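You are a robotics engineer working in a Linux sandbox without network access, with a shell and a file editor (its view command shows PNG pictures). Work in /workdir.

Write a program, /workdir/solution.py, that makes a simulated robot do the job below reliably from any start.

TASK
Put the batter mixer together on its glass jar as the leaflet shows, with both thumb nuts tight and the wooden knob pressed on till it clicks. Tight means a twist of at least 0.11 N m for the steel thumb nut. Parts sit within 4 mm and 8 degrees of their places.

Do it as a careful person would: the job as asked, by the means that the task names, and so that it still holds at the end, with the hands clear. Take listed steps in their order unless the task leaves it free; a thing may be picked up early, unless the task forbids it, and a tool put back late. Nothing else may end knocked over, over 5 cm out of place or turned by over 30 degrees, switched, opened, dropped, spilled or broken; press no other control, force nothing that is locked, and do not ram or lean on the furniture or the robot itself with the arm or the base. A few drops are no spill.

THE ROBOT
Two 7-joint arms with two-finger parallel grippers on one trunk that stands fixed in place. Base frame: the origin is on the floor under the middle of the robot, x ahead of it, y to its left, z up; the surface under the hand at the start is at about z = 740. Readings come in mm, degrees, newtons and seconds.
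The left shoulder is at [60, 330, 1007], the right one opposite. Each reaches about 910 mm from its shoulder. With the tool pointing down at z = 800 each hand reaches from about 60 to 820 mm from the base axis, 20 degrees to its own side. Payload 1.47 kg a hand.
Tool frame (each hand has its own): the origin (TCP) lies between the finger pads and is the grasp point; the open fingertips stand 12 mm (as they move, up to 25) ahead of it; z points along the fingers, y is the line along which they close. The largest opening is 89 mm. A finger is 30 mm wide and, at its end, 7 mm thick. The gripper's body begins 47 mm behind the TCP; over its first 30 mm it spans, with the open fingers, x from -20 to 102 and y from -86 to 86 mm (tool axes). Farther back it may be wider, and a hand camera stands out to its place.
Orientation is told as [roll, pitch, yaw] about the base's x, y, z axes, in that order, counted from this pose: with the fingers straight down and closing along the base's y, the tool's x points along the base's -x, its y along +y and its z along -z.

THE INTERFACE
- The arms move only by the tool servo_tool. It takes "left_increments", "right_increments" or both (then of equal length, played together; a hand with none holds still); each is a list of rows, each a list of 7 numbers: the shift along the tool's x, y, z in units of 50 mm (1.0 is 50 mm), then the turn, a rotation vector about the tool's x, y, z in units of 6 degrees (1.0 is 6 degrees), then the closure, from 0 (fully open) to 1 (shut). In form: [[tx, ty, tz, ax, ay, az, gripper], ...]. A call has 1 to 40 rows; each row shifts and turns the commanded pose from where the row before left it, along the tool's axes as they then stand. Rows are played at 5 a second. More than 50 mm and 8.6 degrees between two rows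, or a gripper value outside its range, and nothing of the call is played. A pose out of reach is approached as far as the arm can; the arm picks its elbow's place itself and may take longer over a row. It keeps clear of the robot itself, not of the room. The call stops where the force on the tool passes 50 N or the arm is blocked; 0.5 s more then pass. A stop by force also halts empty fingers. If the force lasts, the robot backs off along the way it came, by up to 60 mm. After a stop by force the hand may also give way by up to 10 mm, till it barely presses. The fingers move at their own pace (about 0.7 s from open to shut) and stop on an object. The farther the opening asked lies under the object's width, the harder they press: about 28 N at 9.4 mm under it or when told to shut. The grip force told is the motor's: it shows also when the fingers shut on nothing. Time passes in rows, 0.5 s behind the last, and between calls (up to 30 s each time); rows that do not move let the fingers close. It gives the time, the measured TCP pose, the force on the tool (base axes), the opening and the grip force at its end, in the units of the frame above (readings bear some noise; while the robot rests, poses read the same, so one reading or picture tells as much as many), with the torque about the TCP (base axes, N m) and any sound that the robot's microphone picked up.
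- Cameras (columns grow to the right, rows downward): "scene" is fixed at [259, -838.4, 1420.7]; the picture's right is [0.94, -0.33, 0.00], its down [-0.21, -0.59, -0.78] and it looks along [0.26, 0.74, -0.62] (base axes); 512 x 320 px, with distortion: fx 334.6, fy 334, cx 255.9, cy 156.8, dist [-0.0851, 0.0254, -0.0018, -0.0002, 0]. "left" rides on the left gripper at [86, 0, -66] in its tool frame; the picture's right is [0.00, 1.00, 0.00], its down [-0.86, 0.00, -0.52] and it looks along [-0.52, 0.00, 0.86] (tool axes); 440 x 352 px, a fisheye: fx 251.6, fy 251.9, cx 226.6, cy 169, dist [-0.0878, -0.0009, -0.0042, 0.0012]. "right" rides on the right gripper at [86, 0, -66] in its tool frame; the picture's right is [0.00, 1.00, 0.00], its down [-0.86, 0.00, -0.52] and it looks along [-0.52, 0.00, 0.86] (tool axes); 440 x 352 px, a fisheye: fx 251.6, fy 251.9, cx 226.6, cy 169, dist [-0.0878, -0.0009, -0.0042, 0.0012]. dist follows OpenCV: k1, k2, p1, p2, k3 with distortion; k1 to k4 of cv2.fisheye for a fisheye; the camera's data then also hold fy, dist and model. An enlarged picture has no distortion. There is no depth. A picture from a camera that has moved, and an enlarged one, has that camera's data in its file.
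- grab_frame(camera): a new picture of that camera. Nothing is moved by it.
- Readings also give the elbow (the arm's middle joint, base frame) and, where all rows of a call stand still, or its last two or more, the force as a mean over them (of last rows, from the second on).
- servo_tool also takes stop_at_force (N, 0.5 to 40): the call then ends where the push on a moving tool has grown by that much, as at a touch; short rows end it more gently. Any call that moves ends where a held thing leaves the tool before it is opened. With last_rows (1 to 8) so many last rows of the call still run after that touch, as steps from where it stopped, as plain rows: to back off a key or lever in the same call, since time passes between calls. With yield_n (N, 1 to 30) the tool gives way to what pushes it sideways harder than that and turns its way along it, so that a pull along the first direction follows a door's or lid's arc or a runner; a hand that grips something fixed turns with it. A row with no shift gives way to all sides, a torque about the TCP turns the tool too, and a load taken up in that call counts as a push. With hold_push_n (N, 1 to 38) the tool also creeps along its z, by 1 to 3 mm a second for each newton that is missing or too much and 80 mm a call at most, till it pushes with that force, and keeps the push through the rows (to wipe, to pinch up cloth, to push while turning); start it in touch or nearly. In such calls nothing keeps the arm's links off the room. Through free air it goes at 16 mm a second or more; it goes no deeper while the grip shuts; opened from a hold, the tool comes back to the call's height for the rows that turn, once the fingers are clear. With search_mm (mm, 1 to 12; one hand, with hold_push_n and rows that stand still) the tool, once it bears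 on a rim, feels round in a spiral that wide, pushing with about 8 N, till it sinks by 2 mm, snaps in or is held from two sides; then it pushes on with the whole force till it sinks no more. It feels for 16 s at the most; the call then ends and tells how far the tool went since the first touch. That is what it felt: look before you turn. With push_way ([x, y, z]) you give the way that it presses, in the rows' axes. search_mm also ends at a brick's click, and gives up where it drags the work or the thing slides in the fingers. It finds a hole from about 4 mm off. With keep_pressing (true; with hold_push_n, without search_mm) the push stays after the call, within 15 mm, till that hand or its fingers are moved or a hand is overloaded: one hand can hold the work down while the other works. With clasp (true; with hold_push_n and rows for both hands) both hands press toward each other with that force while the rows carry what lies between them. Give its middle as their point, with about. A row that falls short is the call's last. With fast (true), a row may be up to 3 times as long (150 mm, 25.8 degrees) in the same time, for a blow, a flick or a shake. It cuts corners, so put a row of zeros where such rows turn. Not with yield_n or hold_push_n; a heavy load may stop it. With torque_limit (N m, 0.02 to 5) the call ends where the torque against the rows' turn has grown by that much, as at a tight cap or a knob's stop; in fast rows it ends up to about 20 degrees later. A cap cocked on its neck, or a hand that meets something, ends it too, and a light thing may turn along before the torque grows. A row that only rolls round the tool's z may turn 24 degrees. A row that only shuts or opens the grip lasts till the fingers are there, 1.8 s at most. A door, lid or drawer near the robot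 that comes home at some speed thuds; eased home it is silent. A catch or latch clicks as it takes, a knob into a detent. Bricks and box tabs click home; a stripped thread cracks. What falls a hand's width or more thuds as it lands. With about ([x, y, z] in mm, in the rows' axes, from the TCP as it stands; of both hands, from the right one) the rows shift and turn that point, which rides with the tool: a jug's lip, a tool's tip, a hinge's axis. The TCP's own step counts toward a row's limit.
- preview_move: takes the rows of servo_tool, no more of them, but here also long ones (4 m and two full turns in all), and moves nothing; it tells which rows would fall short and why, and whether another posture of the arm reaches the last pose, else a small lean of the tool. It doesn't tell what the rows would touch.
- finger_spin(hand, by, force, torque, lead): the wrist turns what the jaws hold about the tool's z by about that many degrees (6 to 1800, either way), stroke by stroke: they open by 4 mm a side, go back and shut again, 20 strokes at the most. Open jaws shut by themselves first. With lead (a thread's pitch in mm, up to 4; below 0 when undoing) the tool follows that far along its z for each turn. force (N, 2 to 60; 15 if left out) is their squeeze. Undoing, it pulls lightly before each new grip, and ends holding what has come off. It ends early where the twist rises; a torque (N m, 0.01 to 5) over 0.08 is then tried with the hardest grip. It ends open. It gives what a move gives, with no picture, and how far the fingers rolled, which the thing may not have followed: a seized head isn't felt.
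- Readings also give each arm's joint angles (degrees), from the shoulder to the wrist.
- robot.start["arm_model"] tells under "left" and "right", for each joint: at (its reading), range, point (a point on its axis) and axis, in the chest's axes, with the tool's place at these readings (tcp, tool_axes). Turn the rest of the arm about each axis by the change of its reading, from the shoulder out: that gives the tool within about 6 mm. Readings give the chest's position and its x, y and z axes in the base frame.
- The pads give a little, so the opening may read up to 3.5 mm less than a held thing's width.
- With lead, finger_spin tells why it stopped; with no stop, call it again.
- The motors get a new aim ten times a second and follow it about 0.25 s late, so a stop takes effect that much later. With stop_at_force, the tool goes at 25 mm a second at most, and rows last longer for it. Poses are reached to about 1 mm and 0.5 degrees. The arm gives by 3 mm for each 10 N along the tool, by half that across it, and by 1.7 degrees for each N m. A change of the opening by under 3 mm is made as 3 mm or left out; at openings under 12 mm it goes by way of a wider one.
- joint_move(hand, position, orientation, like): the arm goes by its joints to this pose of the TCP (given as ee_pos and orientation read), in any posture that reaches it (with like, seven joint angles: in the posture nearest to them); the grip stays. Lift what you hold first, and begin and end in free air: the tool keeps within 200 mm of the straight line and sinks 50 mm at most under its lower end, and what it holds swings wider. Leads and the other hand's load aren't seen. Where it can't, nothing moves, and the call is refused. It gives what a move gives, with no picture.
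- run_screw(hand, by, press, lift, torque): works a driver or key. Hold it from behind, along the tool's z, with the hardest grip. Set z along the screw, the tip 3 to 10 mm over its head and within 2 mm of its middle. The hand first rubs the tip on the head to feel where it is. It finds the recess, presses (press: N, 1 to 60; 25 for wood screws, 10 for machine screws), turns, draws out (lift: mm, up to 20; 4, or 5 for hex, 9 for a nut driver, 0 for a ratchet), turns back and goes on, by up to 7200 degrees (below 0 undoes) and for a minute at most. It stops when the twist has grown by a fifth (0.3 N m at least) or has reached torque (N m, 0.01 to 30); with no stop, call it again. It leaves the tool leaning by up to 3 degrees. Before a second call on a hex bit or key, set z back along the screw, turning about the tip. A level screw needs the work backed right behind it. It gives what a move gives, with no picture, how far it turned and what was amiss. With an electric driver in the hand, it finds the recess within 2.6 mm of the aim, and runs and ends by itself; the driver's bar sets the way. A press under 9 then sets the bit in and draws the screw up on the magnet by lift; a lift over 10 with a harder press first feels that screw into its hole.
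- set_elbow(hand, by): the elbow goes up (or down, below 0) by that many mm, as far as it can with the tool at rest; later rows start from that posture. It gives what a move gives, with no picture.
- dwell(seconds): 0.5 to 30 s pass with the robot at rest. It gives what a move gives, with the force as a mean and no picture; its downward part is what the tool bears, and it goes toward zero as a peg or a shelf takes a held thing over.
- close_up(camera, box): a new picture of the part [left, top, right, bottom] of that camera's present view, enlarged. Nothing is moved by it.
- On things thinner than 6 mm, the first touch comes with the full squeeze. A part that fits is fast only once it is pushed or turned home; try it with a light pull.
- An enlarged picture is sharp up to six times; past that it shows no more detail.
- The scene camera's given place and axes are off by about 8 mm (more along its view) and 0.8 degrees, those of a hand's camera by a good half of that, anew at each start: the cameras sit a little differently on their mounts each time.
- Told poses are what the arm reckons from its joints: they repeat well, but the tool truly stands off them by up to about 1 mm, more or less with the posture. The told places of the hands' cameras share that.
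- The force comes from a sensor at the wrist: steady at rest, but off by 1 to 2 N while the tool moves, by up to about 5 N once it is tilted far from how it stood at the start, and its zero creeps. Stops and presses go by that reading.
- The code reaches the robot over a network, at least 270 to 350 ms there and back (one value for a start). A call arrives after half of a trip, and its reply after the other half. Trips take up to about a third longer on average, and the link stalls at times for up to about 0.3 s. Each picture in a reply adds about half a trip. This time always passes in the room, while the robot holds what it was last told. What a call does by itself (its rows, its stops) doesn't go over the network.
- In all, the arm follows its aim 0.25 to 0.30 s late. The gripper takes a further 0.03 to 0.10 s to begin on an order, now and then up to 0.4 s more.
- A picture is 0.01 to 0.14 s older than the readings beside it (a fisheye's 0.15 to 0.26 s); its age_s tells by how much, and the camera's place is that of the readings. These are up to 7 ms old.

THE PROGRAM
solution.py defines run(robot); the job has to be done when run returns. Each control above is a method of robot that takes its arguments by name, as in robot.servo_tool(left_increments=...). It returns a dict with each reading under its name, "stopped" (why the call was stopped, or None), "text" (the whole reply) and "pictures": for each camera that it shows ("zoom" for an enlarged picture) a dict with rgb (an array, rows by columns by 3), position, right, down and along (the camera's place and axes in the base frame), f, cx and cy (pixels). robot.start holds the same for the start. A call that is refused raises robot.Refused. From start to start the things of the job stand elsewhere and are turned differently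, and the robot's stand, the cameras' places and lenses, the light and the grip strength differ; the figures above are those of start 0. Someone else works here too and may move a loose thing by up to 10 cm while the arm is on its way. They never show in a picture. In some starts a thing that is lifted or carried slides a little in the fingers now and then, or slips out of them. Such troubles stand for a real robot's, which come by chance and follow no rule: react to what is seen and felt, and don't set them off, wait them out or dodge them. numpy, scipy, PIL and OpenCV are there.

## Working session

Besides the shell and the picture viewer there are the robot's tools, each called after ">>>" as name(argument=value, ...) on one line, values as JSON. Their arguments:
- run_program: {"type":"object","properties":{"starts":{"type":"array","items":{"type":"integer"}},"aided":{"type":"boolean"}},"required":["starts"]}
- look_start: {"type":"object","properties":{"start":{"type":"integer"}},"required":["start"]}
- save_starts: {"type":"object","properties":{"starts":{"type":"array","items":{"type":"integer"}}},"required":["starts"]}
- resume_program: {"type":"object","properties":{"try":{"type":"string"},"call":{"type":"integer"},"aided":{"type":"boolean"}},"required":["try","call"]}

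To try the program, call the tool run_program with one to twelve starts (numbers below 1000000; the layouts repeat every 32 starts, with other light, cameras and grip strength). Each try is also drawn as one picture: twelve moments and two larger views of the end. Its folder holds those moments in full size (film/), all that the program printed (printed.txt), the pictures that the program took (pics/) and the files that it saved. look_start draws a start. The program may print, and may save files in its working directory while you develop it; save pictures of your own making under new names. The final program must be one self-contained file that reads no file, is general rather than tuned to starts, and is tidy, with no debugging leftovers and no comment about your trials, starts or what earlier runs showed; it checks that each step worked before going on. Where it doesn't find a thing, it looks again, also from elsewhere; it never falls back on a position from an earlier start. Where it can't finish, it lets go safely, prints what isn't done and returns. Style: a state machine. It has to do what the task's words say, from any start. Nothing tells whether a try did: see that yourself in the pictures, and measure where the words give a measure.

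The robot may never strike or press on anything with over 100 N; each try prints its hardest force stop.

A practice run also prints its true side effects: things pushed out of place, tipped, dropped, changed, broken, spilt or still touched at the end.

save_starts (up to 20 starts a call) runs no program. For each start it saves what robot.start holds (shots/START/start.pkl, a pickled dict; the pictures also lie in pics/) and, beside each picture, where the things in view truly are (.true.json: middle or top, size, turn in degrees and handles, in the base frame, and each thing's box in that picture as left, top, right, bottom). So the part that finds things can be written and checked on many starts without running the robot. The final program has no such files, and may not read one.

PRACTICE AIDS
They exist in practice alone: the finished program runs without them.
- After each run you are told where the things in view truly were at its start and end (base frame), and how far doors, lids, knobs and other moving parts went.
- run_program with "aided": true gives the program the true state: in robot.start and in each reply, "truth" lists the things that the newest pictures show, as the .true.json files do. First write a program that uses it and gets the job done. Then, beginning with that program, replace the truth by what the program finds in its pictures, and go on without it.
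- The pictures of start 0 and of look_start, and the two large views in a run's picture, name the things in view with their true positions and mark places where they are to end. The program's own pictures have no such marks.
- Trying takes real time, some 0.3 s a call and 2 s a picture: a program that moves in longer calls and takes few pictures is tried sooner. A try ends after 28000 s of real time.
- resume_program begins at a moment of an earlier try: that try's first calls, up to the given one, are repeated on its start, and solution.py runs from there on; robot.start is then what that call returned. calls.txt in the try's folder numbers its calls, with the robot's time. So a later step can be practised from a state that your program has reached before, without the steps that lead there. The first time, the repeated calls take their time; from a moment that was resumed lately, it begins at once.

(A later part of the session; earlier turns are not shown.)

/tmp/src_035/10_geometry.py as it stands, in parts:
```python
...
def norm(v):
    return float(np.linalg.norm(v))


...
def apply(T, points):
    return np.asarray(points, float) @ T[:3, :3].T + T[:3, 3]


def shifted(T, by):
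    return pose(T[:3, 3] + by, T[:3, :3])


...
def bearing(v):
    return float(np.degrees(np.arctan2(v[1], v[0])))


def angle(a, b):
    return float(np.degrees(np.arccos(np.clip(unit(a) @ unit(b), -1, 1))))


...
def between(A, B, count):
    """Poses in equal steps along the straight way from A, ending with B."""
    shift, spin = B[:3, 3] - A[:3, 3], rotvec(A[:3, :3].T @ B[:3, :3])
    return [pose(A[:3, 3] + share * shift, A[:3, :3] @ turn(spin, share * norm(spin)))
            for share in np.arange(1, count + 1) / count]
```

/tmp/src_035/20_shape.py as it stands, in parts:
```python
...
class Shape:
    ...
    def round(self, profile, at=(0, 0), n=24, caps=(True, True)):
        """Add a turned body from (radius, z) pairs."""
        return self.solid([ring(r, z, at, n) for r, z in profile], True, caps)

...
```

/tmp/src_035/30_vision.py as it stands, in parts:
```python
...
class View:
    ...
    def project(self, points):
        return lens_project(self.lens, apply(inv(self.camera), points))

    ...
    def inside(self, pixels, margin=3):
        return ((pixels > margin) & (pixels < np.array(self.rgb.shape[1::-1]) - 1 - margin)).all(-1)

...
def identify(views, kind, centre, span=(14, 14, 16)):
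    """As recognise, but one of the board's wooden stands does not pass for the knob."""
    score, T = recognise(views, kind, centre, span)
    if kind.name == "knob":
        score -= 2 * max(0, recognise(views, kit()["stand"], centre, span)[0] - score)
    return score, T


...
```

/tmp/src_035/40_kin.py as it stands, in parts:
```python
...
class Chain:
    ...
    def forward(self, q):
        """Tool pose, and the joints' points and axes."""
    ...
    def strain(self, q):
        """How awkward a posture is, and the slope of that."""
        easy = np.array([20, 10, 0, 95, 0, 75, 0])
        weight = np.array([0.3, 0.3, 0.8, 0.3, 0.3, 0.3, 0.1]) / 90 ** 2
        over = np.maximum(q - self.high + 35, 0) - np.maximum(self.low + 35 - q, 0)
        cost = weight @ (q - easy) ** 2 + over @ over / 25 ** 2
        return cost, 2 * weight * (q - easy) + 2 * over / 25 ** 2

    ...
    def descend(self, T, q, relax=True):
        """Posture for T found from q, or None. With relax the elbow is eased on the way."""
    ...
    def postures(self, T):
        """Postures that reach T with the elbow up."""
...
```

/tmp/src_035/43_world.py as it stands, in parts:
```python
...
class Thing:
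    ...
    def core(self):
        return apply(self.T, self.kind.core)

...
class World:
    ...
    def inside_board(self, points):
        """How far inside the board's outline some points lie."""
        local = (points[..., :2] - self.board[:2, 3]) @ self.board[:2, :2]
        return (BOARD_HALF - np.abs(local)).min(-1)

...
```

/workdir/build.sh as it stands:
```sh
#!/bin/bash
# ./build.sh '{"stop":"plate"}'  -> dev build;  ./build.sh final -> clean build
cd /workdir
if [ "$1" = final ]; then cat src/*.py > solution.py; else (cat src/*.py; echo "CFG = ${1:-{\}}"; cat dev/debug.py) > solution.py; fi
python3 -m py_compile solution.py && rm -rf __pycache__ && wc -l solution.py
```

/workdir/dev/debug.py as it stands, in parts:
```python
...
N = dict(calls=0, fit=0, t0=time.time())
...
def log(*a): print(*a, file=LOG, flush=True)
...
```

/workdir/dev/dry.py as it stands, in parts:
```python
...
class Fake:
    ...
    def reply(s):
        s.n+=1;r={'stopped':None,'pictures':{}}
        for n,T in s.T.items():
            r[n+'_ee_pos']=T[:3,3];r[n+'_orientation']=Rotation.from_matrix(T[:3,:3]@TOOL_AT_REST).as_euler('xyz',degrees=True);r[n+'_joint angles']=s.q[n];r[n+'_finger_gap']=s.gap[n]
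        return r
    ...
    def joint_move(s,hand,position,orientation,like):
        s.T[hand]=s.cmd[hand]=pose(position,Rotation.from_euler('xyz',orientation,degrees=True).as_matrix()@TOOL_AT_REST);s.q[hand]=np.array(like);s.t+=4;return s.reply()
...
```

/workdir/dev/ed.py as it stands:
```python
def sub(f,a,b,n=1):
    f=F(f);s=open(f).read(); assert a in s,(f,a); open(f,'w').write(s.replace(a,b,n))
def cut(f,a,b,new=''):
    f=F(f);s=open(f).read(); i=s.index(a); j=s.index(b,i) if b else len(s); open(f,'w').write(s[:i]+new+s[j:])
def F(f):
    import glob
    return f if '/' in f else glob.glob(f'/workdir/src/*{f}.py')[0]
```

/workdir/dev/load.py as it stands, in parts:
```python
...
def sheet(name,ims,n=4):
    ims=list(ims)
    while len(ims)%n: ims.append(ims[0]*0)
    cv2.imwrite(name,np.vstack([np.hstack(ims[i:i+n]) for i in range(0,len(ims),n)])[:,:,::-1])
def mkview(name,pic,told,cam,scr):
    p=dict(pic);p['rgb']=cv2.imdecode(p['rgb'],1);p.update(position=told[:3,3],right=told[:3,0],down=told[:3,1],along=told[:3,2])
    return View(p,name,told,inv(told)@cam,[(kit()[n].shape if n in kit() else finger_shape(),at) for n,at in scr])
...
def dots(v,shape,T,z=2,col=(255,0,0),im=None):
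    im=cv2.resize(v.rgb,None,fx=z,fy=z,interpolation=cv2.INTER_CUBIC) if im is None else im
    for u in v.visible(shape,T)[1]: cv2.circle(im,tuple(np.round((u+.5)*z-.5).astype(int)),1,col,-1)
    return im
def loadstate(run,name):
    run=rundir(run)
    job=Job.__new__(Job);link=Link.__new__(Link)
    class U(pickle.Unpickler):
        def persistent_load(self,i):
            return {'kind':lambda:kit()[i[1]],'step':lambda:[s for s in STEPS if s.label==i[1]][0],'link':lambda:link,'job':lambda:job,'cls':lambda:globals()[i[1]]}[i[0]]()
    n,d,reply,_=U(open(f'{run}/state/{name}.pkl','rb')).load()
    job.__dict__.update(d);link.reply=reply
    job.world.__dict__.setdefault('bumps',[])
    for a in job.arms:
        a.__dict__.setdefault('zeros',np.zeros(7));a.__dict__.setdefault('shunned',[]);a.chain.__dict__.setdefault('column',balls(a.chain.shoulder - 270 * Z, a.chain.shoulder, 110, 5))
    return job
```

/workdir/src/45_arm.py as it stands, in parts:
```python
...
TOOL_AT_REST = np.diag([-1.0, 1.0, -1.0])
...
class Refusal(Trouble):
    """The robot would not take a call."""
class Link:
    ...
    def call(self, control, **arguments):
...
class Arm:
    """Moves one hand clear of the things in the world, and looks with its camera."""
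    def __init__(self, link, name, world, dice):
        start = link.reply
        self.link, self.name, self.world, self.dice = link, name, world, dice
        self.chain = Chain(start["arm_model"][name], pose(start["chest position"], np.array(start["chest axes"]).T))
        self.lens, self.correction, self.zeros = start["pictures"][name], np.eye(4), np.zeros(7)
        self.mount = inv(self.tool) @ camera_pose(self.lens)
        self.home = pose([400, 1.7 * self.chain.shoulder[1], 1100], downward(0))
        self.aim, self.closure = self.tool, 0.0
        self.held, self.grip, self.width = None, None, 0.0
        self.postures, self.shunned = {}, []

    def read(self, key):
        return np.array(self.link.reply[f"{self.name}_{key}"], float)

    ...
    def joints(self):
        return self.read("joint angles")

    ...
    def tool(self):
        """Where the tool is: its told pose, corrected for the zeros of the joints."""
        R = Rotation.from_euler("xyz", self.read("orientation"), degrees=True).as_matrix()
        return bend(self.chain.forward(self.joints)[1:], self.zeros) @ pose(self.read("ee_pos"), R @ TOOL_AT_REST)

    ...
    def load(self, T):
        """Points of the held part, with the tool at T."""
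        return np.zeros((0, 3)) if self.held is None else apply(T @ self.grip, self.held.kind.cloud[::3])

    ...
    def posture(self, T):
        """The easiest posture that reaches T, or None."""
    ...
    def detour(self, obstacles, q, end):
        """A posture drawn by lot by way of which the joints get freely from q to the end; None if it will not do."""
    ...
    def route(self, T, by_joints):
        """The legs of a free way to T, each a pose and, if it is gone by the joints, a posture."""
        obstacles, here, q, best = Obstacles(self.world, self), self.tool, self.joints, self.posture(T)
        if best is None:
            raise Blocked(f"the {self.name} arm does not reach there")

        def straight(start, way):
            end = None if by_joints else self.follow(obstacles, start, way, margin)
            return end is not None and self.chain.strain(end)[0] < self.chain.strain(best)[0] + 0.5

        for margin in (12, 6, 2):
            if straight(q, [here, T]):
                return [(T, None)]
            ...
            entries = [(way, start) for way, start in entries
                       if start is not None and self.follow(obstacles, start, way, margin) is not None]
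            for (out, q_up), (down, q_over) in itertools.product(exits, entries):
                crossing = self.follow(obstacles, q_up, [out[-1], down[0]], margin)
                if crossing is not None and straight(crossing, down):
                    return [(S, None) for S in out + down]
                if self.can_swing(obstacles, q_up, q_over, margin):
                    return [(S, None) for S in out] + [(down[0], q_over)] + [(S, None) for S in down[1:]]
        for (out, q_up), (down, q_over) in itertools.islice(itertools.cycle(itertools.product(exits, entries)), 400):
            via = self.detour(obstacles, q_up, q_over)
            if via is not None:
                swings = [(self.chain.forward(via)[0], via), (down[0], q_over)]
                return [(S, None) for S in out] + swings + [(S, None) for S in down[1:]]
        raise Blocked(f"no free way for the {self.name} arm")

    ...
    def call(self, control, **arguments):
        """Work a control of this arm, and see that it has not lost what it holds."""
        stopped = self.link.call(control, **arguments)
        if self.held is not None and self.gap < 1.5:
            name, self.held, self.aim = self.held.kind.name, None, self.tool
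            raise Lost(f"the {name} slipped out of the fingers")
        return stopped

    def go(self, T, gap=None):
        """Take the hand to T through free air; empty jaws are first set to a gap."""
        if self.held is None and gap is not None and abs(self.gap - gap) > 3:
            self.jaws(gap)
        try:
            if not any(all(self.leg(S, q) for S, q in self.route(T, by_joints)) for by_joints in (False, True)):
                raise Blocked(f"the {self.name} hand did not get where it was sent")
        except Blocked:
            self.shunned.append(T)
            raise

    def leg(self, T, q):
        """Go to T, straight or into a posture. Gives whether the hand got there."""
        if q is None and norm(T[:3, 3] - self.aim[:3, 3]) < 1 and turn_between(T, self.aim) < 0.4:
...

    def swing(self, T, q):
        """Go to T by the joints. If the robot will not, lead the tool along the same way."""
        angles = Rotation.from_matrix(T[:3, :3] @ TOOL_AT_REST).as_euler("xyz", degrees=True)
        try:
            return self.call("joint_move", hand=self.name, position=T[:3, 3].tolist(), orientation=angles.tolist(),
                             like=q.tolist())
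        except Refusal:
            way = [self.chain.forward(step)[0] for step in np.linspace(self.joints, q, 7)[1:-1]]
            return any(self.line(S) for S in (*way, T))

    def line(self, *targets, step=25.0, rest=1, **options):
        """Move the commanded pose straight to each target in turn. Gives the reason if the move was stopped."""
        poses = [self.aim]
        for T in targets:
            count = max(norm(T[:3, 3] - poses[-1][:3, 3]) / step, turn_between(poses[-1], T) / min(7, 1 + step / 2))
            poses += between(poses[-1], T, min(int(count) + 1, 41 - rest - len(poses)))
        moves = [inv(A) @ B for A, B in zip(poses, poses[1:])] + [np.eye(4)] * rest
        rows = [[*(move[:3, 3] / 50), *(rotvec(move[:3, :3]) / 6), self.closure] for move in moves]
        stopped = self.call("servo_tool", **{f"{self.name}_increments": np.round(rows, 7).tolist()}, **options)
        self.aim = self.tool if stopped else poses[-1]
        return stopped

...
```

```bash
cd /workdir && export OMP_NUM_THREADS=1; for d in runs/03[45]_*; do echo $d refused $(grep -c refused $d/log.txt) jm $(grep -c ' joint_move [lr]' $d/log.txt) short $(grep -c 'out of reach' $d/log.txt) high $(grep -E ' off ' $d/log.txt | grep -c -E ' 1[4-9][0-9][0-9]\.[0-9]* *\] '); done; grep -h refused runs/03[45]_*/log.txt | sort | uniq -c; python3 - <<'E'
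exec(open('/workdir/dev/load.py').read())
for st in ('532_find','539_plan','550_fit','564_blocked'):
    job=loadstate('035_start9',st);arm=job.arms[1];print(st,arm.joints,arm.tool[:3,3],arm.chain.strain(arm.joints)[0])
job=loadstate('035_start9','550_fit');arm=job.arms[1]
print([ (q.round(),arm.chain.strain(q)[0].round(1)) for q in arm.chain.postures(arm.tool)])
j2=loadstate('035_start9','564_blocked');T=j2.extra[1]
print(arm.posture(T))
for S,q in arm.route(T,False): print(S[:3,3],q)
E
```

```text
runs/034_start14 refused 1 jm 20 short 0 high 0
runs/034_start15 refused 4 jm 19 short 0 high 0
runs/034_start16 refused 2 jm 21 short 0 high 0
runs/034_start20 refused 0 jm 32 short 0 high 0
runs/034_start23 refused 0 jm 21 short 0 high 0
runs/034_start29 refused 0 jm 17 short 0 high 0
runs/034_start31 refused 1 jm 13 short 0 high 0
runs/034_start5 refused 0 jm 25 short 0 high 0
runs/035_start14 refused 0 jm 46 short 0 high 0
runs/035_start17 refused 1 jm 23 short 0 high 0
runs/035_start18 refused 1 jm 11 short 0 high 0
runs/035_start19 refused 0 jm 24 short 0 high 0
runs/035_start31 refused 1 jm 8 short 0 high 0
runs/035_start5 refused 1 jm 22 short 0 high 0
runs/035_start8 refused 2 jm 25 short 2 high 0
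runs/035_start9 refused 5 jm 31 short 16 high 7
     19    refused joint_move was refused: it found no way there; nothing moved
532_find [  5.1 -33.9  19.1 123.3  11.8  91.6  21.1] [ 310.78 -159.02 1098.46] 0.16615333333333335
539_plan [ 50.3  42.1   3.4 131.  143.6 -70.1  -2.5] [ 266.26 -298.7   814.93] 1.8488549629629627
550_fit [  69.3  -22.8  -68.2  152.2  146.7  -41.5 -142.9] [ 268.68 -378.72  824.3 ] 2.4090588148148147
564_blocked [ 175.3  -35.   -42.6   31.5  100.4  -37.9 -165. ] [ 456.26  -22.08 1641.8 ] 5.4725243703703725
[(array([  3., -45., -23., 177., -22.,  47.,  10.]), np.float64(2.0)), (array([  73.,  -28.,  -69.,  153.,  141.,  -44., -136.]), np.float64(2.3)), (array([ -98.,  -27.,   69.,  153., -142.,  -44.,  127.]), np.float64(2.7))]
[39.69 11.7   4.58 85.97  1.73 92.87 14.22]
[ 268.68 -378.72  824.3 ] None
[ 268.68 -378.72 1002.7 ] None
[ 406.86   16.29 1058.38] [39.69 11.7   4.58 85.97  1.73 92.87 14.22]
[ 406.86   16.29 1058.38] None
[ 406.86   16.29 1058.38] None
```

```bash
cd /workdir && python3 - <<'E'
exec(open('/workdir/dev/ed.py').read())
sub('arm','''        for (out, q_up), (down, q_over) in itertools.islice(itertools.cycle(itertools.product(exits, entries)), 400):
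            via = self.detour(obstacles, q_up, q_over)
''','''        pairs = itertools.product(exits, [(down, q_over) for down, q_over in entries if len(down) > 1])
        for (out, q_up), (down, q_over) in itertools.islice(itertools.cycle(pairs), 400 if self.stuck else 0):
            via = self.detour(obstacles, q_up, q_over)
''')
sub('arm','''        """The legs of a free way to T, each a pose and, if it is gone by the joints, a posture."""''',
'''        """The legs of a free way to T, each a pose and, if it is gone by the joints, a posture.

        An arm that has just found no way also tries detours.
        """''')
sub('arm','''self.postures, self.shunned = {}, []''','''self.postures, self.shunned, self.stuck = {}, [], False''')
sub('arm','''        except Blocked:
            self.shunned.append(T)
            raise
''','''        except Blocked:
            self.shunned.append(T)
            self.stuck = True
            raise
        self.stuck = False
''')
cut('arm','    def swing(self, T, q):','    def line(self','''    def joint_move(self, T, q):
        angles = Rotation.from_matrix(T[:3, :3] @ TOOL_AT_REST).as_euler("xyz", degrees=True)
        stopped = self.call("joint_move", hand=self.name, position=T[:3, 3].tolist(), orientation=angles.tolist(),
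                            like=q.tolist())
        self.aim = self.tool
        return stopped

    def swing(self, T, q):
        """Go to T by the joints. If the robot will not, go the same way in short stages."""
        with contextlib.suppress(Refusal):
            return self.joint_move(T, q)
        stages = np.linspace(self.joints, q, 7)[1:]
        for S, stage in zip([self.chain.forward(stage)[0] for stage in stages[:-1]] + [T], stages):
            try:
                stopped = self.joint_move(S, stage)
            except Refusal:
                stopped = self.line(S)
            if stopped or norm(self.tool[:3, 3] - S[:3, 3]) > 30:
                break
        return stopped

''')
sub('/workdir/dev/load.py',"a.__dict__.setdefault('shunned',[]);","a.__dict__.setdefault('shunned',[]);a.__dict__.setdefault('stuck',False);")
E
cat > dev/hook_swing.py <<'E'
def hook(job):
    arm = job.arms[1]
    job.arms[0].go(job.arms[0].home)
    for q0, q1 in (([69.3, -35, -68.2, 130, 146.7, -60, -142.9], [39.69, 11.7, 4.58, 85.97, 1.73, 92.87, 14.22]),
                   ([69.3, -22.8, -68.2, 152.2, 146.7, -41.5, -142.9], [39.69, 11.7, 4.58, 85.97, 1.73, 92.87, 14.22])):
        q0, q1 = np.array(q0), np.array(q1)
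        T0 = arm.chain.forward(q0)[0]
        if T0[2, 3] < 1000:
            T0 = shifted(T0, (1002 - T0[2, 3]) * Z)
            for S in between(arm.chain.forward(q0)[0], T0, 12): q0 = arm.chain.descend(S, q0, relax=False)
        log('to', T0[:3, 3], T0[:3, 2], q0)
        arm.swing(T0, q0); log('at', arm.joints, job.link.reply['time_s'], time.time() - N['t0'])
        log('path', [arm.chain.forward(q)[0][:3, 3].round().tolist() for q in np.linspace(arm.joints, q1, 7)])
        arm.swing(arm.chain.forward(q1)[0], q1); log('at', arm.joints, job.link.reply['time_s'], time.time() - N['t0'])
    return None
E
./build.sh '{"hook":["beater 1:survey","/workdir/dev/hook_swing.py"]}'; ls dev
```

```text
2333 solution.py
194_choose.pkl
210_fit.pkl
D0.pkl
base.py
cad.py
cfg.json
debug.py
dry.py
ed.py
fits.py
h1.py
h2.py
h3.py
h4.py
h5.py
hook_swing.py
l.sh
load.py
m.png
pick.py
t1.py
t_beater.py
t_cad.py
t_cad2.py
t_det.py
t_det2.py
t_kin.py
t_knob.py
t_leaf.py
t_mos.py
t_odd.py
t_pad.py
t_pad2.py
t_rec.py
t_rect.py
t_teeth.py
x_cal.py
x_survey.py
```

>>> run_program(starts=[9])

```text
start 9: the program ran to its end; ended at 27 s after 5 calls; force stops 0; side effects: none; picture: runs/036_start9/film.png
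truly, at the start (base frame, mm): wire beater middle [551.0, 164.0, 767.0], turned 161.0 degrees; wire beater middle [474.0, 313.0, 773.0], turned 37.0 degrees; cream gear plate middle [332.0, 349.0, 775.0], turned -105.0 degrees; small brass gear middle [524.0, 73.0, 758.0], turned -62.0 degrees; small brass gear middle [365.0, -188.0, 758.0], turned 108.0 degrees; large red gear middle [359.0, -258.0, 779.0], turned -14.0 degrees; green bridge middle [420.0, -180.0, 764.0], turned -90.0 degrees; green crank middle [238.0, 75.0, 767.0], turned -37.0 degrees; steel thumb nut middle [416.0, -333.0, 759.0], turned 165.0 degrees; steel thumb nut middle [250.0, -324.0, 759.0], turned -146.0 degrees; wooden crank knob middle [613.0, -290.0, 752.0], turned -140.0 degrees; glass mixer jar middle [415.0, 20.0, 807.0], turned -90.0 degrees; oak parts board middle [395.0, 20.0, 754.0], turned -90.0 degrees; leaflet middle [734.0, -35.0, 873.0], turned -99.0 degrees
truly, at the end (base frame, mm): wire beater middle [551.0, 164.0, 767.0], turned 161.0 degrees; wire beater middle [474.0, 313.0, 773.0], turned 37.0 degrees; cream gear plate middle [332.0, 349.0, 775.0], turned -105.0 degrees; small brass gear middle [524.0, 73.0, 758.0], turned -62.0 degrees; small brass gear middle [365.0, -188.0, 758.0], turned 108.0 degrees; large red gear middle [359.0, -258.0, 779.0], turned -14.0 degrees; green bridge middle [420.0, -180.0, 764.0], turned -90.0 degrees; green crank middle [238.0, 75.0, 767.0], turned -37.0 degrees; steel thumb nut middle [416.0, -333.0, 759.0], turned 165.0 degrees; steel thumb nut middle [250.0, -324.0, 759.0], turned -146.0 degrees; wooden crank knob middle [613.0, -290.0, 752.0], turned -140.0 degrees; glass mixer jar middle [415.0, 20.0, 807.0], turned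 -90.0 degrees; oak parts board middle [395.0, 20.0, 754.0], turned -90.0 degrees; leaflet middle [734.0, -35.0, 873.0], turned -99.0 degrees
```

```bash
cd /workdir && cut -c1-260 runs/036_start9/log.txt
```

```text
== #0 t=0 real=0 beater 1: survey
to [ 351.52 -423.01 1002.  ] [ 0.13  0.07 -0.99] [  67.86  -36.02  -61.79  121.95  149.78  -70.26 -143.96]
   #2 joint_move right {'hand': 'right'} pos [ 351.8 -423.  1002.3] F [-0.1  0.  -0.2] M [ 0.01 -0.04  0.  ] gap 88.8 stop=None []
at [  69.6  -37.8  -61.9  122.1  148.1  -71.2 -141.9] 10.9 7.231340408325195
path [[352.0, -423.0, 1002.0], [527.0, -441.0, 1115.0], [627.0, -330.0, 1283.0], [622.0, -122.0, 1358.0], [544.0, 51.0, 1288.0], [457.0, 91.0, 1152.0], [407.0, 16.0, 1058.0]]
   #3 joint_move right {'hand': 'right'} pos [ 406.7   15.8 1058.2] F [0.1 0.1 0. ] M [-0.02  0.02 -0.01] gap 88.8 stop=None []
at [41.6 11.4  2.2 86.4  2.3 92.5 13.9] 16.4 10.70845651626587
to [ 268.78 -379.5  1002.  ] [ 0. -0. -1.] [  58.33  -38.35  -43.29  134.78  153.76  -76.54 -143.41]
   #4 joint_move right {'hand': 'right'} pos [ 268.6 -379.5 1002.1] F [ 0.1  0.1 -0.1] M [0.   0.01 0.  ] gap 88.8 stop=None []
at [  59.4  -39.3  -43.6  135.   153.1  -76.9 -142.2] 21.8 14.237127304077148
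path [[269.0, -380.0, 1002.0], [467.0, -384.0, 1081.0], [592.0, -277.0, 1230.0], [600.0, -86.0, 1308.0], [526.0, 70.0, 1257.0], [444.0, 99.0, 1139.0], [407.0, 16.0, 1058.0]]
   #5 joint_move right {'hand': 'right'} pos [ 407.2   16.4 1057.9] F [-0.3  0.1  0. ] M [-0.02 -0.04  0.01] gap 88.8 stop=None []
at [40.6 11.7  3.4 86.1  2.1 92.7 14. ] 27.2 17.838956356048584
```

```bash
cd /workdir && cat > dev/hook_swing.py <<'E'
def hook(job):
    arm = job.arms[1]
    job.arms[0].go(job.arms[0].home)
    jm = Arm.joint_move; force = [0]
    def joint_move(self, T, q):
        if force[0]:
            force[0] = 0; raise Refusal('forced')
        return jm(self, T, q)
    Arm.joint_move = joint_move
    for q0, q1 in (([58.33, -38.35, -43.29, 134.78, 153.76, -76.54, -143.41], [39.69, 11.7, 4.58, 85.97, 1.73, 92.87, 14.22]),
                   ([39.69, 11.7, 4.58, 85.97, 1.73, 92.87, 150], [20, 0, 4.58, 95.97, 1.73, 92.87, -150]),
                   ([-90, -35, 60, 130, -140, -70, 127], [39.69, 11.7, 4.58, 85.97, 1.73, 92.87, 14.22])):
        q0, q1 = np.array(q0, float), np.array(q1, float)
        T0 = arm.chain.forward(q0)[0]
        log('to', T0[:3, 3], T0[:3, 2], q0)
        arm.swing(T0, q0); log('at', arm.joints, job.link.reply['time_s'], time.time() - N['t0'])
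        log('path', [arm.chain.forward(q)[0][:3, 3].round().tolist() for q in np.linspace(arm.joints, q1, 7)])
        force[0] = 1
        arm.swing(arm.chain.forward(q1)[0], q1); log('at', arm.joints, job.link.reply['time_s'], time.time() - N['t0'])
    return None
E
cat src/35_survey.py | head -170
```

```text
# ---------------------------------------------------------------- the table from above

MAP_CORNER, MAP_SIZE, MAP_PAD = np.array([110.0, -660.0]), (800, 1320), 80
TILE_HALF = 160


def ramp(value, low, high):
    return np.clip((value - low) / (high - low), 0, 1)


def colour_evidence(colour, tone, wood):
    """From 0 to 1, how well each pixel has that colour, judged against the wood's."""
    red, yellow = tone[..., 1] - wood[1], tone[..., 2] - wood[2]
    not_green = ramp(red, -0.45, -0.3)
    if colour == "red":
        return ramp(red - 0.3 * np.maximum(yellow, 0), 0.12, 0.35)
    if colour == "green":
        return ramp(-red, 0.25, 0.45)
    if colour == "yellow":
        return ramp(yellow - 1.2 * red, 0.12, 0.4) * not_green
    if colour == "grey":
        return ramp(-yellow, 0.06, 0.22) * not_green * ramp(-red, -0.1, 0)
    return ramp(yellow, -0.25, -0.1) * ramp(-np.abs(red), -0.25, -0.15) * ramp(-yellow, -0.6, -0.4)


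def map_xy():
    """The xy of the map's cells. It has a cell a millimetre, rows along x."""
    return np.moveaxis(np.mgrid[:MAP_SIZE[0], :MAP_SIZE[1]], 0, -1) + MAP_CORNER


def footprint(points, margin):
    """The map's cells that lie under some points, or within a margin of them."""
    hull = cv2.convexHull(np.round(points[:, :2] - MAP_CORNER).astype(np.int32)[:, ::-1].copy())
    cells = cv2.fillConvexPoly(np.zeros(MAP_SIZE, np.uint8), hull, 1)
    return cv2.polylines(cells, [hull], True, 1, 2 * margin) > 0


@functools.cache
def top_stencils(kind):
    """For each way that a part may lie: its edge points from above, points inside it and points round it."""
    stencils = []
    for R in kind.lies:
        shape, T = kind.plain, pose(-R @ kind.core, R)
        eye = apply(inv(T), [0.01, 0.02, 400])
        edges = shape.edges[shape.outline(eye)]
        edges = edges[~shape.hides(eye, edges[:, 0])]
        points, along = apply(T, edges[:, 0]), edges[:, 1] @ R.T
        low = np.abs(points[:, 2]) < 24
        parts = [stencil(points[low][:, [1, 0]] + MAP_PAD, along[low][:, :2] * [1, -1], 60)]
        body = np.zeros((2 * MAP_PAD, 2 * MAP_PAD), np.uint8)
        for corners in np.round(apply(T, shape.triangles)[..., [1, 0]] + MAP_PAD).astype(np.int32):
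            cv2.fillConvexPoly(body, corners, 1)
        depth, away = cv2.distanceTransform(body, cv2.DIST_L2, 3), cv2.distanceTransform(1 - body, cv2.DIST_L2, 3)
        for layer, cells, count in ((8, depth > 2, 20), (9, (away > 7) & (away < 9), 10)):
            cells = np.argwhere(cells)
            cells = cells[np.linspace(0, len(cells) - 1, count).astype(int)]
            parts.append(np.column_stack([np.full(count, layer), cells]))
        stencils.append(parts)
    return stencils


class Survey:
    """Pictures of the table, each of the tile round an (x, y), and where in them things seem to lie."""

    def __init__(self, views, table):
        self.views, self.table = views, table
        self.level = table + 22
        self.wood = {name: np.median([np.median(view.tone[::8, ::8], axis=(0, 1))
                                      for view in views.values() if view.name == name], axis=0)
                     for name in {view.name for view in views.values()}}

    def flats(self, z):
        """For each tile: its view, its slice of the map, its tones at that height and which of them it shows."""
        for tile, view in self.views.items():
            low = np.maximum(np.array(tile) - TILE_HALF - MAP_CORNER, 0).astype(int)
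            high = np.minimum(np.array(tile) + TILE_HALF - MAP_CORNER, MAP_SIZE).astype(int)
            part = np.s_[low[0]:high[0], low[1]:high[1]]
            xy = np.moveaxis(np.mgrid[part], 0, -1) + MAP_CORNER
            pixels = view.project(np.dstack([xy, np.full(xy.shape[:2], z)]))
            yield view, part, sample(view.tone, pixels), view.inside(pixels, 1)

    def colour_map(self, colour, z):
        evidence = np.zeros(MAP_SIZE, np.float32)
        for view, part, tone, seen in self.flats(z):
            evidence[part] = np.maximum(evidence[part], colour_evidence(colour, tone, self.wood[view.name]) * seen)
        return evidence

    def edge_map(self, z, spread):
        edges = np.zeros((8, *MAP_SIZE), np.float32)
        for _, part, tone, seen in self.flats(z):
            edges[(slice(None), *part)] = np.maximum(edges[(slice(None), *part)], edge_maps(tone, spread) * seen)
        return edges

    def edges(self):
        return self.edge_map(self.level, 1)

    def spots(self, kind, allowed):
        """The places where a kind of part may lie, as (score, xy, rotation), the likeliest first."""
        colour = self.colour_map(kind.colour, self.level)
        maps = np.concatenate([self.edges, [cv2.dilate(colour, np.ones((3, 3))), 1 - colour * (kind.colour != "wood")]])
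        maps = np.pad((maps * 255).astype(np.uint8), ((0, 0), (MAP_PAD, MAP_PAD), (MAP_PAD, MAP_PAD)))
        left, top, width, height = cv2.boundingRect(allowed.astype(np.uint8))
        best, which = np.zeros((height, width), np.float32), np.zeros((height, width), int)
        for i, parts in enumerate(top_stencils(kind)):
            edge, inside, around = (slide(maps[:, top:, left:], points, height, width) for points in parts)
            score = edge * (0.3 + 0.7 * inside) * (0.6 + 0.4 * around)
            which[score > best] = i
            best = np.maximum(best, score)
        best *= allowed[top:top + height, left:left + width]
        while best.max() > 0:
            row, column = np.unravel_index(best.argmax(), best.shape)
            yield float(best[row, column]), MAP_CORNER + [top + row, left + column], kind.lies[which[row, column]]
            cv2.circle(best, (int(column), int(row)), int(max(20, 0.55 * kind.radius)), 0, -1)

    def examine(self, kind, spot):
        """A spot of a small part, judged again by fitting the part's shape to it."""
        score, xy, _ = spot
        view = self.views[min(self.views, key=lambda tile: np.abs(xy - tile).max())]
        fit, T = identify([view], kind, np.array([*xy, self.level]), (12, 12, 0))
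        return 0.3 * score + 0.7 * fit, apply(T, kind.core)[:2], T[:3, :3]

    def board(self, jar):
        """Pose of the top of the board on which the jar stands."""
        top = self.table + BOARD_THICK
        shape, reach = Shape(8).hole(square(2, 0) * [*BOARD_HALF, 1]), 140
        pad = int(norm(BOARD_HALF)) + reach
        maps = np.pad((self.edge_map(top, 3) * 255).astype(np.uint8), ((0, 0), (pad, pad), (pad, pad)))
        found = []
        for yaw in np.arange(-15, 15.1, 0.5):
            R = turn(Z, yaw)
            cells = (shape.edges[:, 0] @ R.T)[:, :2] + jar[:2] - MAP_CORNER + pad - reach
            points = stencil(cells[:, ::-1], (shape.edges[:, 1] @ R.T)[:, :2] * [1, -1], 250)
            score = cv2.GaussianBlur(slide(maps, points, 2 * reach, 2 * reach), (0, 0), 2)
            shift = np.array(np.unravel_index(score.argmax(), score.shape)) - reach
            found.append((score.max(), pose([*(jar[:2] + shift), top], R)))
        T = max(found, key=first)[1]
        return refine(list(self.views.values()), shape, T, (4, 3, 2, 1.5), Prior(T, [5, 5, 0.1, 0.01, 0.01, 1]))[1]

    def leaflet(self, board):
        """Pose of the leaflet behind the board, from the middle of its lower edge with x up the sheet, or None."""
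        paling = np.zeros(MAP_SIZE, np.float32)
        for _, part, tone, seen in self.flats(self.table):
            step = cv2.filter2D(tone[..., 2], -1, np.array([[1, 1, 1, 1, 0, -1, -1, -1, -1]]).T / 4)
            paling[part] = np.maximum(paling[part], ramp(step, 0.03, 0.25) * seen)
        paling *= (map_xy() - board[:2, 3]) @ board[:2, 0] > BOARD_HALF[0] + 5
        maps, found = np.pad((paling * 255).astype(np.uint8), LEAFLET_WIDTH)[None], []
        for yaw in np.arange(-21, 21.1, 0.75):
            cells = np.round(LEAFLET_WIDTH * (1 + np.outer(np.linspace(-0.5, 0.5, 70), heading(yaw + 90)[:2]))).astype(int)
            score = cv2.GaussianBlur(slide(maps, [(0, *cell) for cell in cells], *MAP_SIZE), (0, 0), 1.5)
            xy = MAP_CORNER + np.unravel_index(score.argmax(), score.shape)
            found.append((score.max(), pose([*xy, self.table], turn(Z, yaw) @ turn(Y, LEAFLET_LEAN - 90))))
        score, T = max(found, key=first)
        if score < 0.15:
            return None
        shape = Shape(6).hole((square(1, 0) + [0.5, 0, 0]) * [LEAFLET_HEIGHT, LEAFLET_WIDTH, 1])
        return refine(list(self.views.values()), shape, T, (8, 6, 4, 3, 2), Prior(T, [1, 10, 2, 0.5, 0.3, 0.5]))[1]
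```

>>> run_program(starts=[9])

```text
start 9: the program ran to its end; ended at 56 s after 22 calls; force stops 0; side effects: none; picture: runs/037_start9/film.png
truly, at the start (base frame, mm): wire beater middle [551.0, 164.0, 767.0], turned 161.0 degrees; wire beater middle [474.0, 313.0, 773.0], turned 37.0 degrees; cream gear plate middle [332.0, 349.0, 775.0], turned -105.0 degrees; small brass gear middle [524.0, 73.0, 758.0], turned -62.0 degrees; small brass gear middle [365.0, -188.0, 758.0], turned 108.0 degrees; large red gear middle [359.0, -258.0, 779.0], turned -14.0 degrees; green bridge middle [420.0, -180.0, 764.0], turned -90.0 degrees; green crank middle [238.0, 75.0, 767.0], turned -37.0 degrees; steel thumb nut middle [416.0, -333.0, 759.0], turned 165.0 degrees; steel thumb nut middle [250.0, -324.0, 759.0], turned -146.0 degrees; wooden crank knob middle [613.0, -290.0, 752.0], turned -140.0 degrees; glass mixer jar middle [415.0, 20.0, 807.0], turned -90.0 degrees; oak parts board middle [395.0, 20.0, 754.0], turned -90.0 degrees; leaflet middle [734.0, -35.0, 873.0], turned -99.0 degrees
truly, at the end (base frame, mm): wire beater middle [551.0, 164.0, 767.0], turned 161.0 degrees; wire beater middle [474.0, 313.0, 773.0], turned 37.0 degrees; cream gear plate middle [332.0, 349.0, 775.0], turned -105.0 degrees; small brass gear middle [524.0, 73.0, 758.0], turned -62.0 degrees; small brass gear middle [365.0, -188.0, 758.0], turned 108.0 degrees; large red gear middle [359.0, -258.0, 779.0], turned -14.0 degrees; green bridge middle [420.0, -180.0, 764.0], turned -90.0 degrees; green crank middle [238.0, 75.0, 767.0], turned -37.0 degrees; steel thumb nut middle [416.0, -333.0, 759.0], turned 165.0 degrees; steel thumb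 nut middle [250.0, -324.0, 759.0], turned -146.0 degrees; wooden crank knob middle [613.0, -290.0, 752.0], turned -140.0 degrees; glass mixer jar middle [415.0, 20.0, 807.0], turned -90.0 degrees; oak parts board middle [395.0, 20.0, 754.0], turned -90.0 degrees; leaflet middle [734.0, -35.0, 873.0], turned -99.0 degrees
```

```bash
cd /workdir && cut -c1-200 runs/037_start9/log.txt; cat src/25_parts.py | sed -n 1,160p
```

```text
== #0 t=0 real=0 beater 1: survey
to [ 268.79 -379.51 1001.97] [ 0. -0. -1.] [  58.33  -38.35  -43.29  134.78  153.76  -76.54 -143.41]
   #2 joint_move right {'hand': 'right'} pos [ 268.7 -379.2 1001.8] F [ 0.1  0.1 -0.1] M [0.   0.   0.01] gap 88.8 stop=None []
at [  59.5  -39.1  -43.6  135.   153.1  -76.9 -142.1] 11.1 7.270544767379761
path [[269.0, -379.0, 1002.0], [467.0, -383.0, 1080.0], [592.0, -276.0, 1229.0], [600.0, -85.0, 1307.0], [526.0, 71.0, 1257.0], [444.0, 100.0, 1139.0], [407.0, 16.0, 1058.0]]
   #3 joint_move right {'hand': 'right'} pos [ 466.5 -382.8 1080.6] F [-0.2  0.   0.1] M [ 0.01 -0.03  0.  ] gap 88.8 stop=None []
   #4 joint_move right {'hand': 'right'} pos [ 592.1 -275.9 1228.2] F [-0.1 -0.2  0. ] M [ 0.03 -0.01  0.01] gap 88.8 stop=None []
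   #5 joint_move right {'hand': 'right'} pos [ 599.5  -84.3 1306.8] F [-0.3 -0.4 -0.1] M [ 0.03 -0.04  0.02] gap 88.8 stop=None []
   #6 joint_move right {'hand': 'right'} pos [ 525.9   70.7 1256.3] F [-0.1 -0.1 -0.2] M [ 0.04 -0.02 -0.02] gap 88.8 stop=None []
   #7 joint_move right {'hand': 'right'} pos [ 444.4   99.3 1138.5] F [ 0.2 -0.2 -0.2] M [0.04 0.03 0.01] gap 88.8 stop=None []
   #8 joint_move right {'hand': 'right'} pos [ 406.7   16.7 1058.2] F [-0.1 -0.1  0.2] M [ 0.01 -0.02  0.  ] gap 88.8 stop=None []
at [39.5 11.5  4.9 86.3  1.6 92.5 14. ] 21.8 14.499536752700806
to [ 406.88   16.39 1058.34] [-0.16 -0.09 -0.98] [ 39.69  11.7    4.58  85.97   1.73  92.87 150.  ]
   #9 joint_move right {'hand': 'right'} pos [ 406.5   16.4 1058.1] F [0.  0.  0.1] M [-0.01  0.    0.  ] gap 88.8 stop=None []
at [ 41.9  11.5   2.   86.1   2.3  92.8 149.5] 25.6 16.945675373077393
path [[406.0, 16.0, 1059.0], [419.0, -9.0, 1064.0], [430.0, -36.0, 1069.0], [439.0, -62.0, 1074.0], [447.0, -88.0, 1078.0], [452.0, -115.0, 1082.0], [456.0, -141.0, 1086.0]]
   #10 joint_move right {'hand': 'right'} pos [ 419.    -9.7 1064.5] F [-0.2  0.1  0. ] M [-0.01 -0.03  0.  ] gap 88.8 stop=None []
   #11 joint_move right {'hand': 'right'} pos [ 430.7  -35.5 1069.6] F [ 0.1 -0.3  0. ] M [ 0.04  0.01 -0.01] gap 88.8 stop=None []
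   #12 joint_move right {'hand': 'right'} pos [ 438.9  -61.8 1073.5] F [-0.1 -0.2  0. ] M [ 0.02  0.   -0.01] gap 88.8 stop=None []
   #13 joint_move right {'hand': 'right'} pos [ 446.7  -88.4 1077.7] F [-0.1 -0.1  0. ] M [ 0.01 -0.01  0.  ] gap 88.8 stop=None []
   #14 joint_move right {'hand': 'right'} pos [ 451.5 -114.8 1082. ] F [0.1 0.1 0.1] M [-0.02  0.01  0.  ] gap 88.8 stop=None []
   #15 joint_move right {'hand': 'right'} pos [ 455.3 -141.5 1086.4] F [ 0.1  0.  -0.1] M [0.   0.02 0.  ] gap 88.8 stop=None []
at [  18.4   -0.1    6.    96.     1.9   92.9 -150.2] 38.3 25.55544376373291
to [ 357.48 -329.85  973.13] [ 0.13  0.07 -0.99] [ -90.  -35.   60.  130. -140.  -70.  127.]
   #16 joint_move right {'hand': 'right'} pos [ 357.1 -330.2  973.3] F [0.2 0.1 0. ] M [-0.02  0.02 -0.01] gap 88.8 stop=None []
at [ -90.4  -35.2   60.1  130.  -139.9  -70.2  126.9] 44.9 30.21016240119934
path [[357.0, -331.0, 973.0], [530.0, -252.0, 1081.0], [619.0, -203.0, 1234.0], [657.0, -206.0, 1302.0], [659.0, -184.0, 1244.0], [582.0, -93.0, 1130.0], [407.0, 16.0, 1058.0]]
   #17 joint_move right {'hand': 'right'} pos [ 529.6 -252.6 1080.4] F [ 0.1 -0.1  0. ] M [0.02 0.   0.01] gap 88.8 stop=None []
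   #18 joint_move right {'hand': 'right'} pos [ 618.2 -201.9 1233. ] F [0.2 0.2 0.3] M [ 0.    0.03 -0.02] gap 88.8 stop=None []
   #19 joint_move right {'hand': 'right'} pos [ 656.4 -205.7 1302.6] F [-0.1 -0.3  0.1] M [0.02 0.01 0.04] gap 88.8 stop=None []
   #20 joint_move right {'hand': 'right'} pos [ 659.6 -183.9 1244.2] F [ 0.  -0.2  0.5] M [0.04 0.05 0.02] gap 88.8 stop=None []
   #21 joint_move right {'hand': 'right'} pos [ 582.3  -93.4 1130. ] F [ 0.  -0.3  0.1] M [0.04 0.   0.02] gap 88.8 stop=None []
   #22 joint_move right {'hand': 'right'} pos [ 406.9   15.4 1058.5] F [ 0.1  0.1 -0.2] M [-0.01  0.03 -0.01] gap 88.8 stop=None []
at [38.4 11.3  6.  86.5  1.4 92.4 14.2] 56.0 37.87679600715637
# ---------------------------------------------------------------- the kit (mm)
# Each part has its origin in the middle of its underside and z along the way it goes on.
# The jar and the plate share their x and y: the bridge runs along x, the beaters stand at -y.

SHAFTS = ((-26, -16), (26, -16))
POSTS = ((-50, 9), (50, 9))
AXLE = (0, 9)
JAR_HEIGHT, SOCKET_TOP, SOCKET_FLOOR = 110, 24, 8
PLATE_TOP, SPACER_TOP, AXLE_TOP, STUD_TOP = 6, 19, 28, 40
BRIDGE_THICK, NUT_THICK, GEAR_THICK = 8, 14, 12
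HUB_TOP, RED_TOP = 38, 54
CRANK_ARM, CRANK_THICK, CRANK_PIN_TOP = 23, 14, 30
BEATER_LENGTH, KNOB_HEIGHT, NUT_WIDTH, NUT_COLLAR, THREAD_PITCH = 126, 36, 26.1, 4, 1.0
BRASS_TEETH, BRASS_PHASE, RED_TEETH, RED_PHASE = 14, 7.7, 28, 3.8
BOARD_THICK, BOARD_HALF = 12, np.array([170, 430])
LEAFLET_WIDTH, LEAFLET_HEIGHT, LEAFLET_LEAN = 420, 297, 27


def jar_shape():
    shape = Shape(2.5)
    for at in SHAFTS:
        shape.round([(8, 6), (8, SOCKET_TOP)], at, caps=(False, True)).hole(ring(5.2, SOCKET_TOP, at, 20))
    for radius, z in ((60.9, JAR_HEIGHT), (55.8, JAR_HEIGHT), (61.7, 7.5)):
        shape.hole(ring(radius, z, n=64))
    return shape


def beater_shape():
    shape = Shape(2).round([(1, 0), (2.9, 2), (2.9, 18)], n=12, caps=(True, False))
    shape.round([(4.4, 18), (4.4, 107.2)], n=12)
    shape.solid([square(5.9, 107.2), square(5.9, 121.3), square(2.4, BEATER_LENGTH)], caps=(False, True))
    loop = np.array([[3.8, 0, 21.5], [14, 0, 23.6], [18.6, 0, 27], [20.1, 0, 31.7], [20.1, 0, 59.2], [3.8, 0, 80]])
    for quarter in range(4):
        shape.wire(loop @ turn(Z, 90 * quarter).T, 1.35)
    return shape


def bridge_outline(z):
    return slot(-48.8, 48.8, 14, z)


def plate_shape(bridged=False):
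    shape = Shape(2.5).solid([ring(63, 0), ring(63, PLATE_TOP)], True)
    if bridged:
        shape.solid([bridge_outline(SPACER_TOP + z) + [*AXLE, 0] for z in (0, BRIDGE_THICK)], True)
    for at in SHAFTS:
        shape.hole(ring(4.8, PLATE_TOP, at, 20))
    for at in POSTS:
        shape.round([(7, PLATE_TOP), (7, SPACER_TOP)], at, 20, (False, True))
        shape.round([(3, SPACER_TOP), (3, STUD_TOP - 1.5), (2, STUD_TOP)], at, 12, (False, True))
    return shape.round([(5, PLATE_TOP), (5, AXLE_TOP - 1.5), (3.5, AXLE_TOP)], AXLE, 16, (False, True))


def brass_shape():
    shape = Shape(1.2).solid([teeth(BRASS_TEETH, 10.5, 12.7, 2.7, 1.2, z, BRASS_PHASE) for z in (0, GEAR_THICK)], True)
    return shape.hole(square(6.8, GEAR_THICK)).hole(square(6.8, 0), -Z)


def red_shape():
    shape = Shape(1.8).solid([teeth(RED_TEETH, 22.6, 24.7, 3.1, 1.3, z, RED_PHASE) for z in (0, GEAR_THICK)], True)
    shape.round([(9, GEAR_THICK), (9, HUB_TOP - 1.2), (8, HUB_TOP)], n=32, caps=(False, True))
    return shape.solid([square(10, HUB_TOP), square(10, RED_TOP - 3), square(7, RED_TOP)], caps=(False, True))


def bridge_shape():
    shape = Shape(2).solid([bridge_outline(z) for z in (0, BRIDGE_THICK)], True)
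    for x, _ in POSTS:
        shape.hole(ring(3.55, BRIDGE_THICK, (x, 0), 16))
    return shape.hole(ring(9.6, BRIDGE_THICK, n=32))


def nut_shape():
    shape = Shape(1.2).solid([ring(13.5, z, n=12) for z in (NUT_COLLAR, NUT_THICK)])
    shape.round([(7, 0), (7, NUT_COLLAR)], caps=(True, False))
    return shape.hole(ring(3.83, NUT_THICK, n=12)).hole(ring(3.83, 0, n=12), -Z)


def crank_shape():
    shape = Shape(1.5).solid([slot(-23.9, 23.9, 11, z) for z in (0, CRANK_THICK)], True)
    shape.hole(square(10.25, CRANK_THICK, (-CRANK_ARM, 0)))
    return shape.round([(3, CRANK_THICK), (3, CRANK_PIN_TOP - 1.2), (2, CRANK_PIN_TOP)], (CRANK_ARM, 0), 16, (False, True))


def knob_shape():
    return Shape(1.5).round([(9, 0), (9, 17), (12.5, 21), (12.5, 31), (8, KNOB_HEIGHT)], n=32)


def stand_shape():
    return Shape(1.5).round([(12, 0), (12, 16)], n=32).hole(ring(4.6, 16, n=16))


def rails_shape():
    """The two rails on which the bridge is laid out, in the bridge's frame."""
    shape = Shape(2)
    for x in (-28, 28):
        shape.solid([square(1, z) * [5, 36, 1] + [x, 0, 0] for z in (-8, 0)])
    return shape


def drum(radius):
    """A gear's wheel without its teeth."""
    return Shape(1.5).round([(radius, 0), (radius, GEAR_THICK)], n=32)


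def attitudes(tilts, bearings, spins=(0,)):
    """Rotations that tip z by each tilt towards each of so many bearings, after each spin about z."""
    return [turn(Z, 360 * i / bearings) @ turn(Y, tilt) @ turn(Z, spin)
            for tilt in tilts for i in range(bearings if tilt % 180 else 1) for spin in spins]


class Kind:
    """What is known of one kind of part.

    core: height of its middle on its own axis. lies: the ways in which it is looked for.
    plain: its shape as seen from afar. phases, spins: turns about its axis for a first and a last fit.
    bulk: points that its edges leave out. clear: the agreement with a picture from which it counts as seen.
    """

    def __init__(self, name, shape, colour, core, lies, plain=None, phases=(0,), spins=(0,), bulk=(), clear=0.42):
        self.name, self.shape, self.colour, self.lies = name, shape, colour, lies
        self.plain, self.phases, self.spins, self.clear = plain or shape, phases, spins, clear
        self.core = np.array([0.0, 0.0, core])
        points = np.vstack([shape.edges[:, 0], *bulk])
        self.cloud = points[np.unique(np.round(points / 2.5), axis=0, return_index=True)[1]]
        self.radius = float(np.linalg.norm(self.cloud - self.core, axis=1).max())


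@functools.cache
def kit():
    level = attitudes([0], 1, range(0, 360, 6))
    any_side = attitudes([0, 180], 1) + attitudes([20, 160], 8) + attitudes([40, 60, 80, 100, 120, 140], 18)
    one_side = attitudes([0], 1) + attitudes([20], 8) + attitudes([40, 60, 85], 18)
    brass_pitch, red_pitch = 360 / BRASS_TEETH, 360 / RED_TEETH
    kinds = [
        Kind("jar", jar_shape(), "green", 12, level, clear=0.3,
             bulk=[ring(61, z, n=64) for z in range(0, JAR_HEIGHT, 8)]),
        Kind("plate", plate_shape(), "grey", 6, level,
             bulk=[ring(r, PLATE_TOP, n=r) for r in range(8, 60, 8)] + [ring(55, -5.5)]),
        Kind("red gear", red_shape(), "red", 9, one_side, drum(23.7).round([(9, GEAR_THICK), (9, HUB_TOP)]),
             np.arange(3) * red_pitch / 3, np.arange(7) * red_pitch),
        Kind("bridge", bridge_shape(), "green", 4, level[:30]),
        Kind("crank", crank_shape(), "green", 9,
             [turn(Z, yaw) @ turn(Y, tilt) for yaw in range(0, 360, 10) for tilt in (0, 22, -22)]),
        Kind("brass gear", brass_shape(), "yellow", 6, one_side, drum(12),
             np.arange(4) * brass_pitch / 4, np.arange(7) * brass_pitch),
        Kind("beater", beater_shape(), "grey", 63, attitudes([92, 106], 72, (0, 45)), spins=range(0, 90, 15), clear=0.34),
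        Kind("thumb nut", nut_shape(), "grey", 8, any_side, spins=range(0, 30, 6)),
        Kind("knob", knob_shape(), "wood", 20,
             attitudes([0, 180], 1) + attitudes([25], 8) + attitudes([50, 80, 110], 24)),
        Kind("stand", stand_shape(), "wood", 12, level[:1]),
        Kind("rails", rails_shape(), None, -4, ()),
        Kind("bridged plate", plate_shape(True), None, 6, level),
    ]
    return {kind.name: kind for kind in kinds}
```

```bash
cd /workdir && export OMP_NUM_THREADS=1 && python3 - <<'E'
exec(open('/workdir/dev/load.py').read())
V={t:mkview(*v) for t,v in pickle.load(open('runs/035_start14/survey1.pkl','rb')).items()}
job=loadstate('035_start14','83_choose')
k=[t for t in job.world.loose if t.kind.name=='knob'][0]
print(k.T,k.core,angle(k.T[:3,2],Z), job.world.inside_board(k.core))
ims=[]
for t,v in V.items():
    u=v.project(k.core[None])[0]
    if v.inside(u[None],30)[0]:
        s,T=identify([v],k.kind,k.core); print(t,s,apply(T,k.kind.core),angle(T[:3,2],Z),bearing(T[:3,2]))
        for im in (cv2.resize(v.rgb,None,fx=4,fy=4,interpolation=cv2.INTER_CUBIC),dots(v,k.kind.shape,T,4)):
            im=np.pad(im,((300,300),(300,300),(0,0)));c=(u*4).astype(int)+300
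            ims.append(im[c[1]-250:c[1]+250,c[0]-250:c[0]+250])
sheet('dev/m.png',ims,2)
E
python3 - <<'E'
import json,glob
for s in range(32):
    seen={}
    for c in ['scene','left','right']:
        for t in json.load(open(f'/workdir/shots/{s}/pics/000_{c}.true.json'))['things']: seen[(t['name'],tuple(t['centre']))]=t
    T=list(seen.values()); b=[t for t in T if 'board' in t['name']][0]['centre']
    out=[]
    for t in T:
        if any(w in t['name'] for w in ('board','jar','leaflet','pot')): continue
        dx,dy=t['centre'][0]-b[0],t['centre'][1]-b[1]
        if abs(dx)>400 or abs(dy)>560: continue
        if dx<-160 or abs(dy)>420: out.append(f"{t['name']} dx={dx:.0f} dy={dy:.0f} z={t['centre'][2]:.0f}")
    print(s,out)
E
```

```text
[[  0.41   0.85   0.33 261.38]
 [ -0.58   0.52  -0.63  12.81]
 [ -0.71   0.07   0.71 746.23]
 [  0.     0.     0.     1.  ]] [267.89   0.21 760.34] 45.146063036497125 -7.310964049278965
(265, 0) 0.6862944988249274 [267.37   0.18 755.7 ] 45.036503659057146 -62.428143394769705
0 []
1 []
2 ['green crank dx=-171 dy=-137 z=767', 'steel thumb nut dx=-163 dy=-335 z=759']
3 ['wooden crank knob dx=-199 dy=-165 z=752']
4 ['wooden crank knob dx=-197 dy=-226 z=752']
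5 []
6 ['wooden crank knob dx=-162 dy=-152 z=763']
7 ['small brass gear dx=-169 dy=-241 z=758']
8 ['small brass gear dx=-182 dy=-115 z=746', 'steel thumb nut dx=-166 dy=-329 z=759']
9 []
10 []
11 []
12 ['small brass gear dx=-182 dy=-71 z=751', 'wooden crank knob dx=-183 dy=-140 z=756']
13 ['steel thumb nut dx=-178 dy=-292 z=752']
14 ['wooden crank knob dx=-177 dy=-69 z=759']
15 []
16 ['steel thumb nut dx=-183 dy=-297 z=754']
17 []
18 ['small brass gear dx=-165 dy=-186 z=758']
19 []
20 ['large red gear dx=-187 dy=-313 z=774']
21 []
22 ['steel thumb nut dx=-169 dy=-320 z=759']
23 ['steel thumb nut dx=-164 dy=-336 z=759', 'wooden crank knob dx=-166 dy=-42 z=763']
24 []
25 []
26 []
27 ['small brass gear dx=-179 dy=-275 z=751']
28 ['green crank dx=-185 dy=-201 z=762']
29 ['green crank dx=-180 dy=40 z=764']
30 ['small brass gear dx=-164 dy=-70 z=758', 'wooden crank knob dx=-182 dy=-261 z=752']
31 []
```

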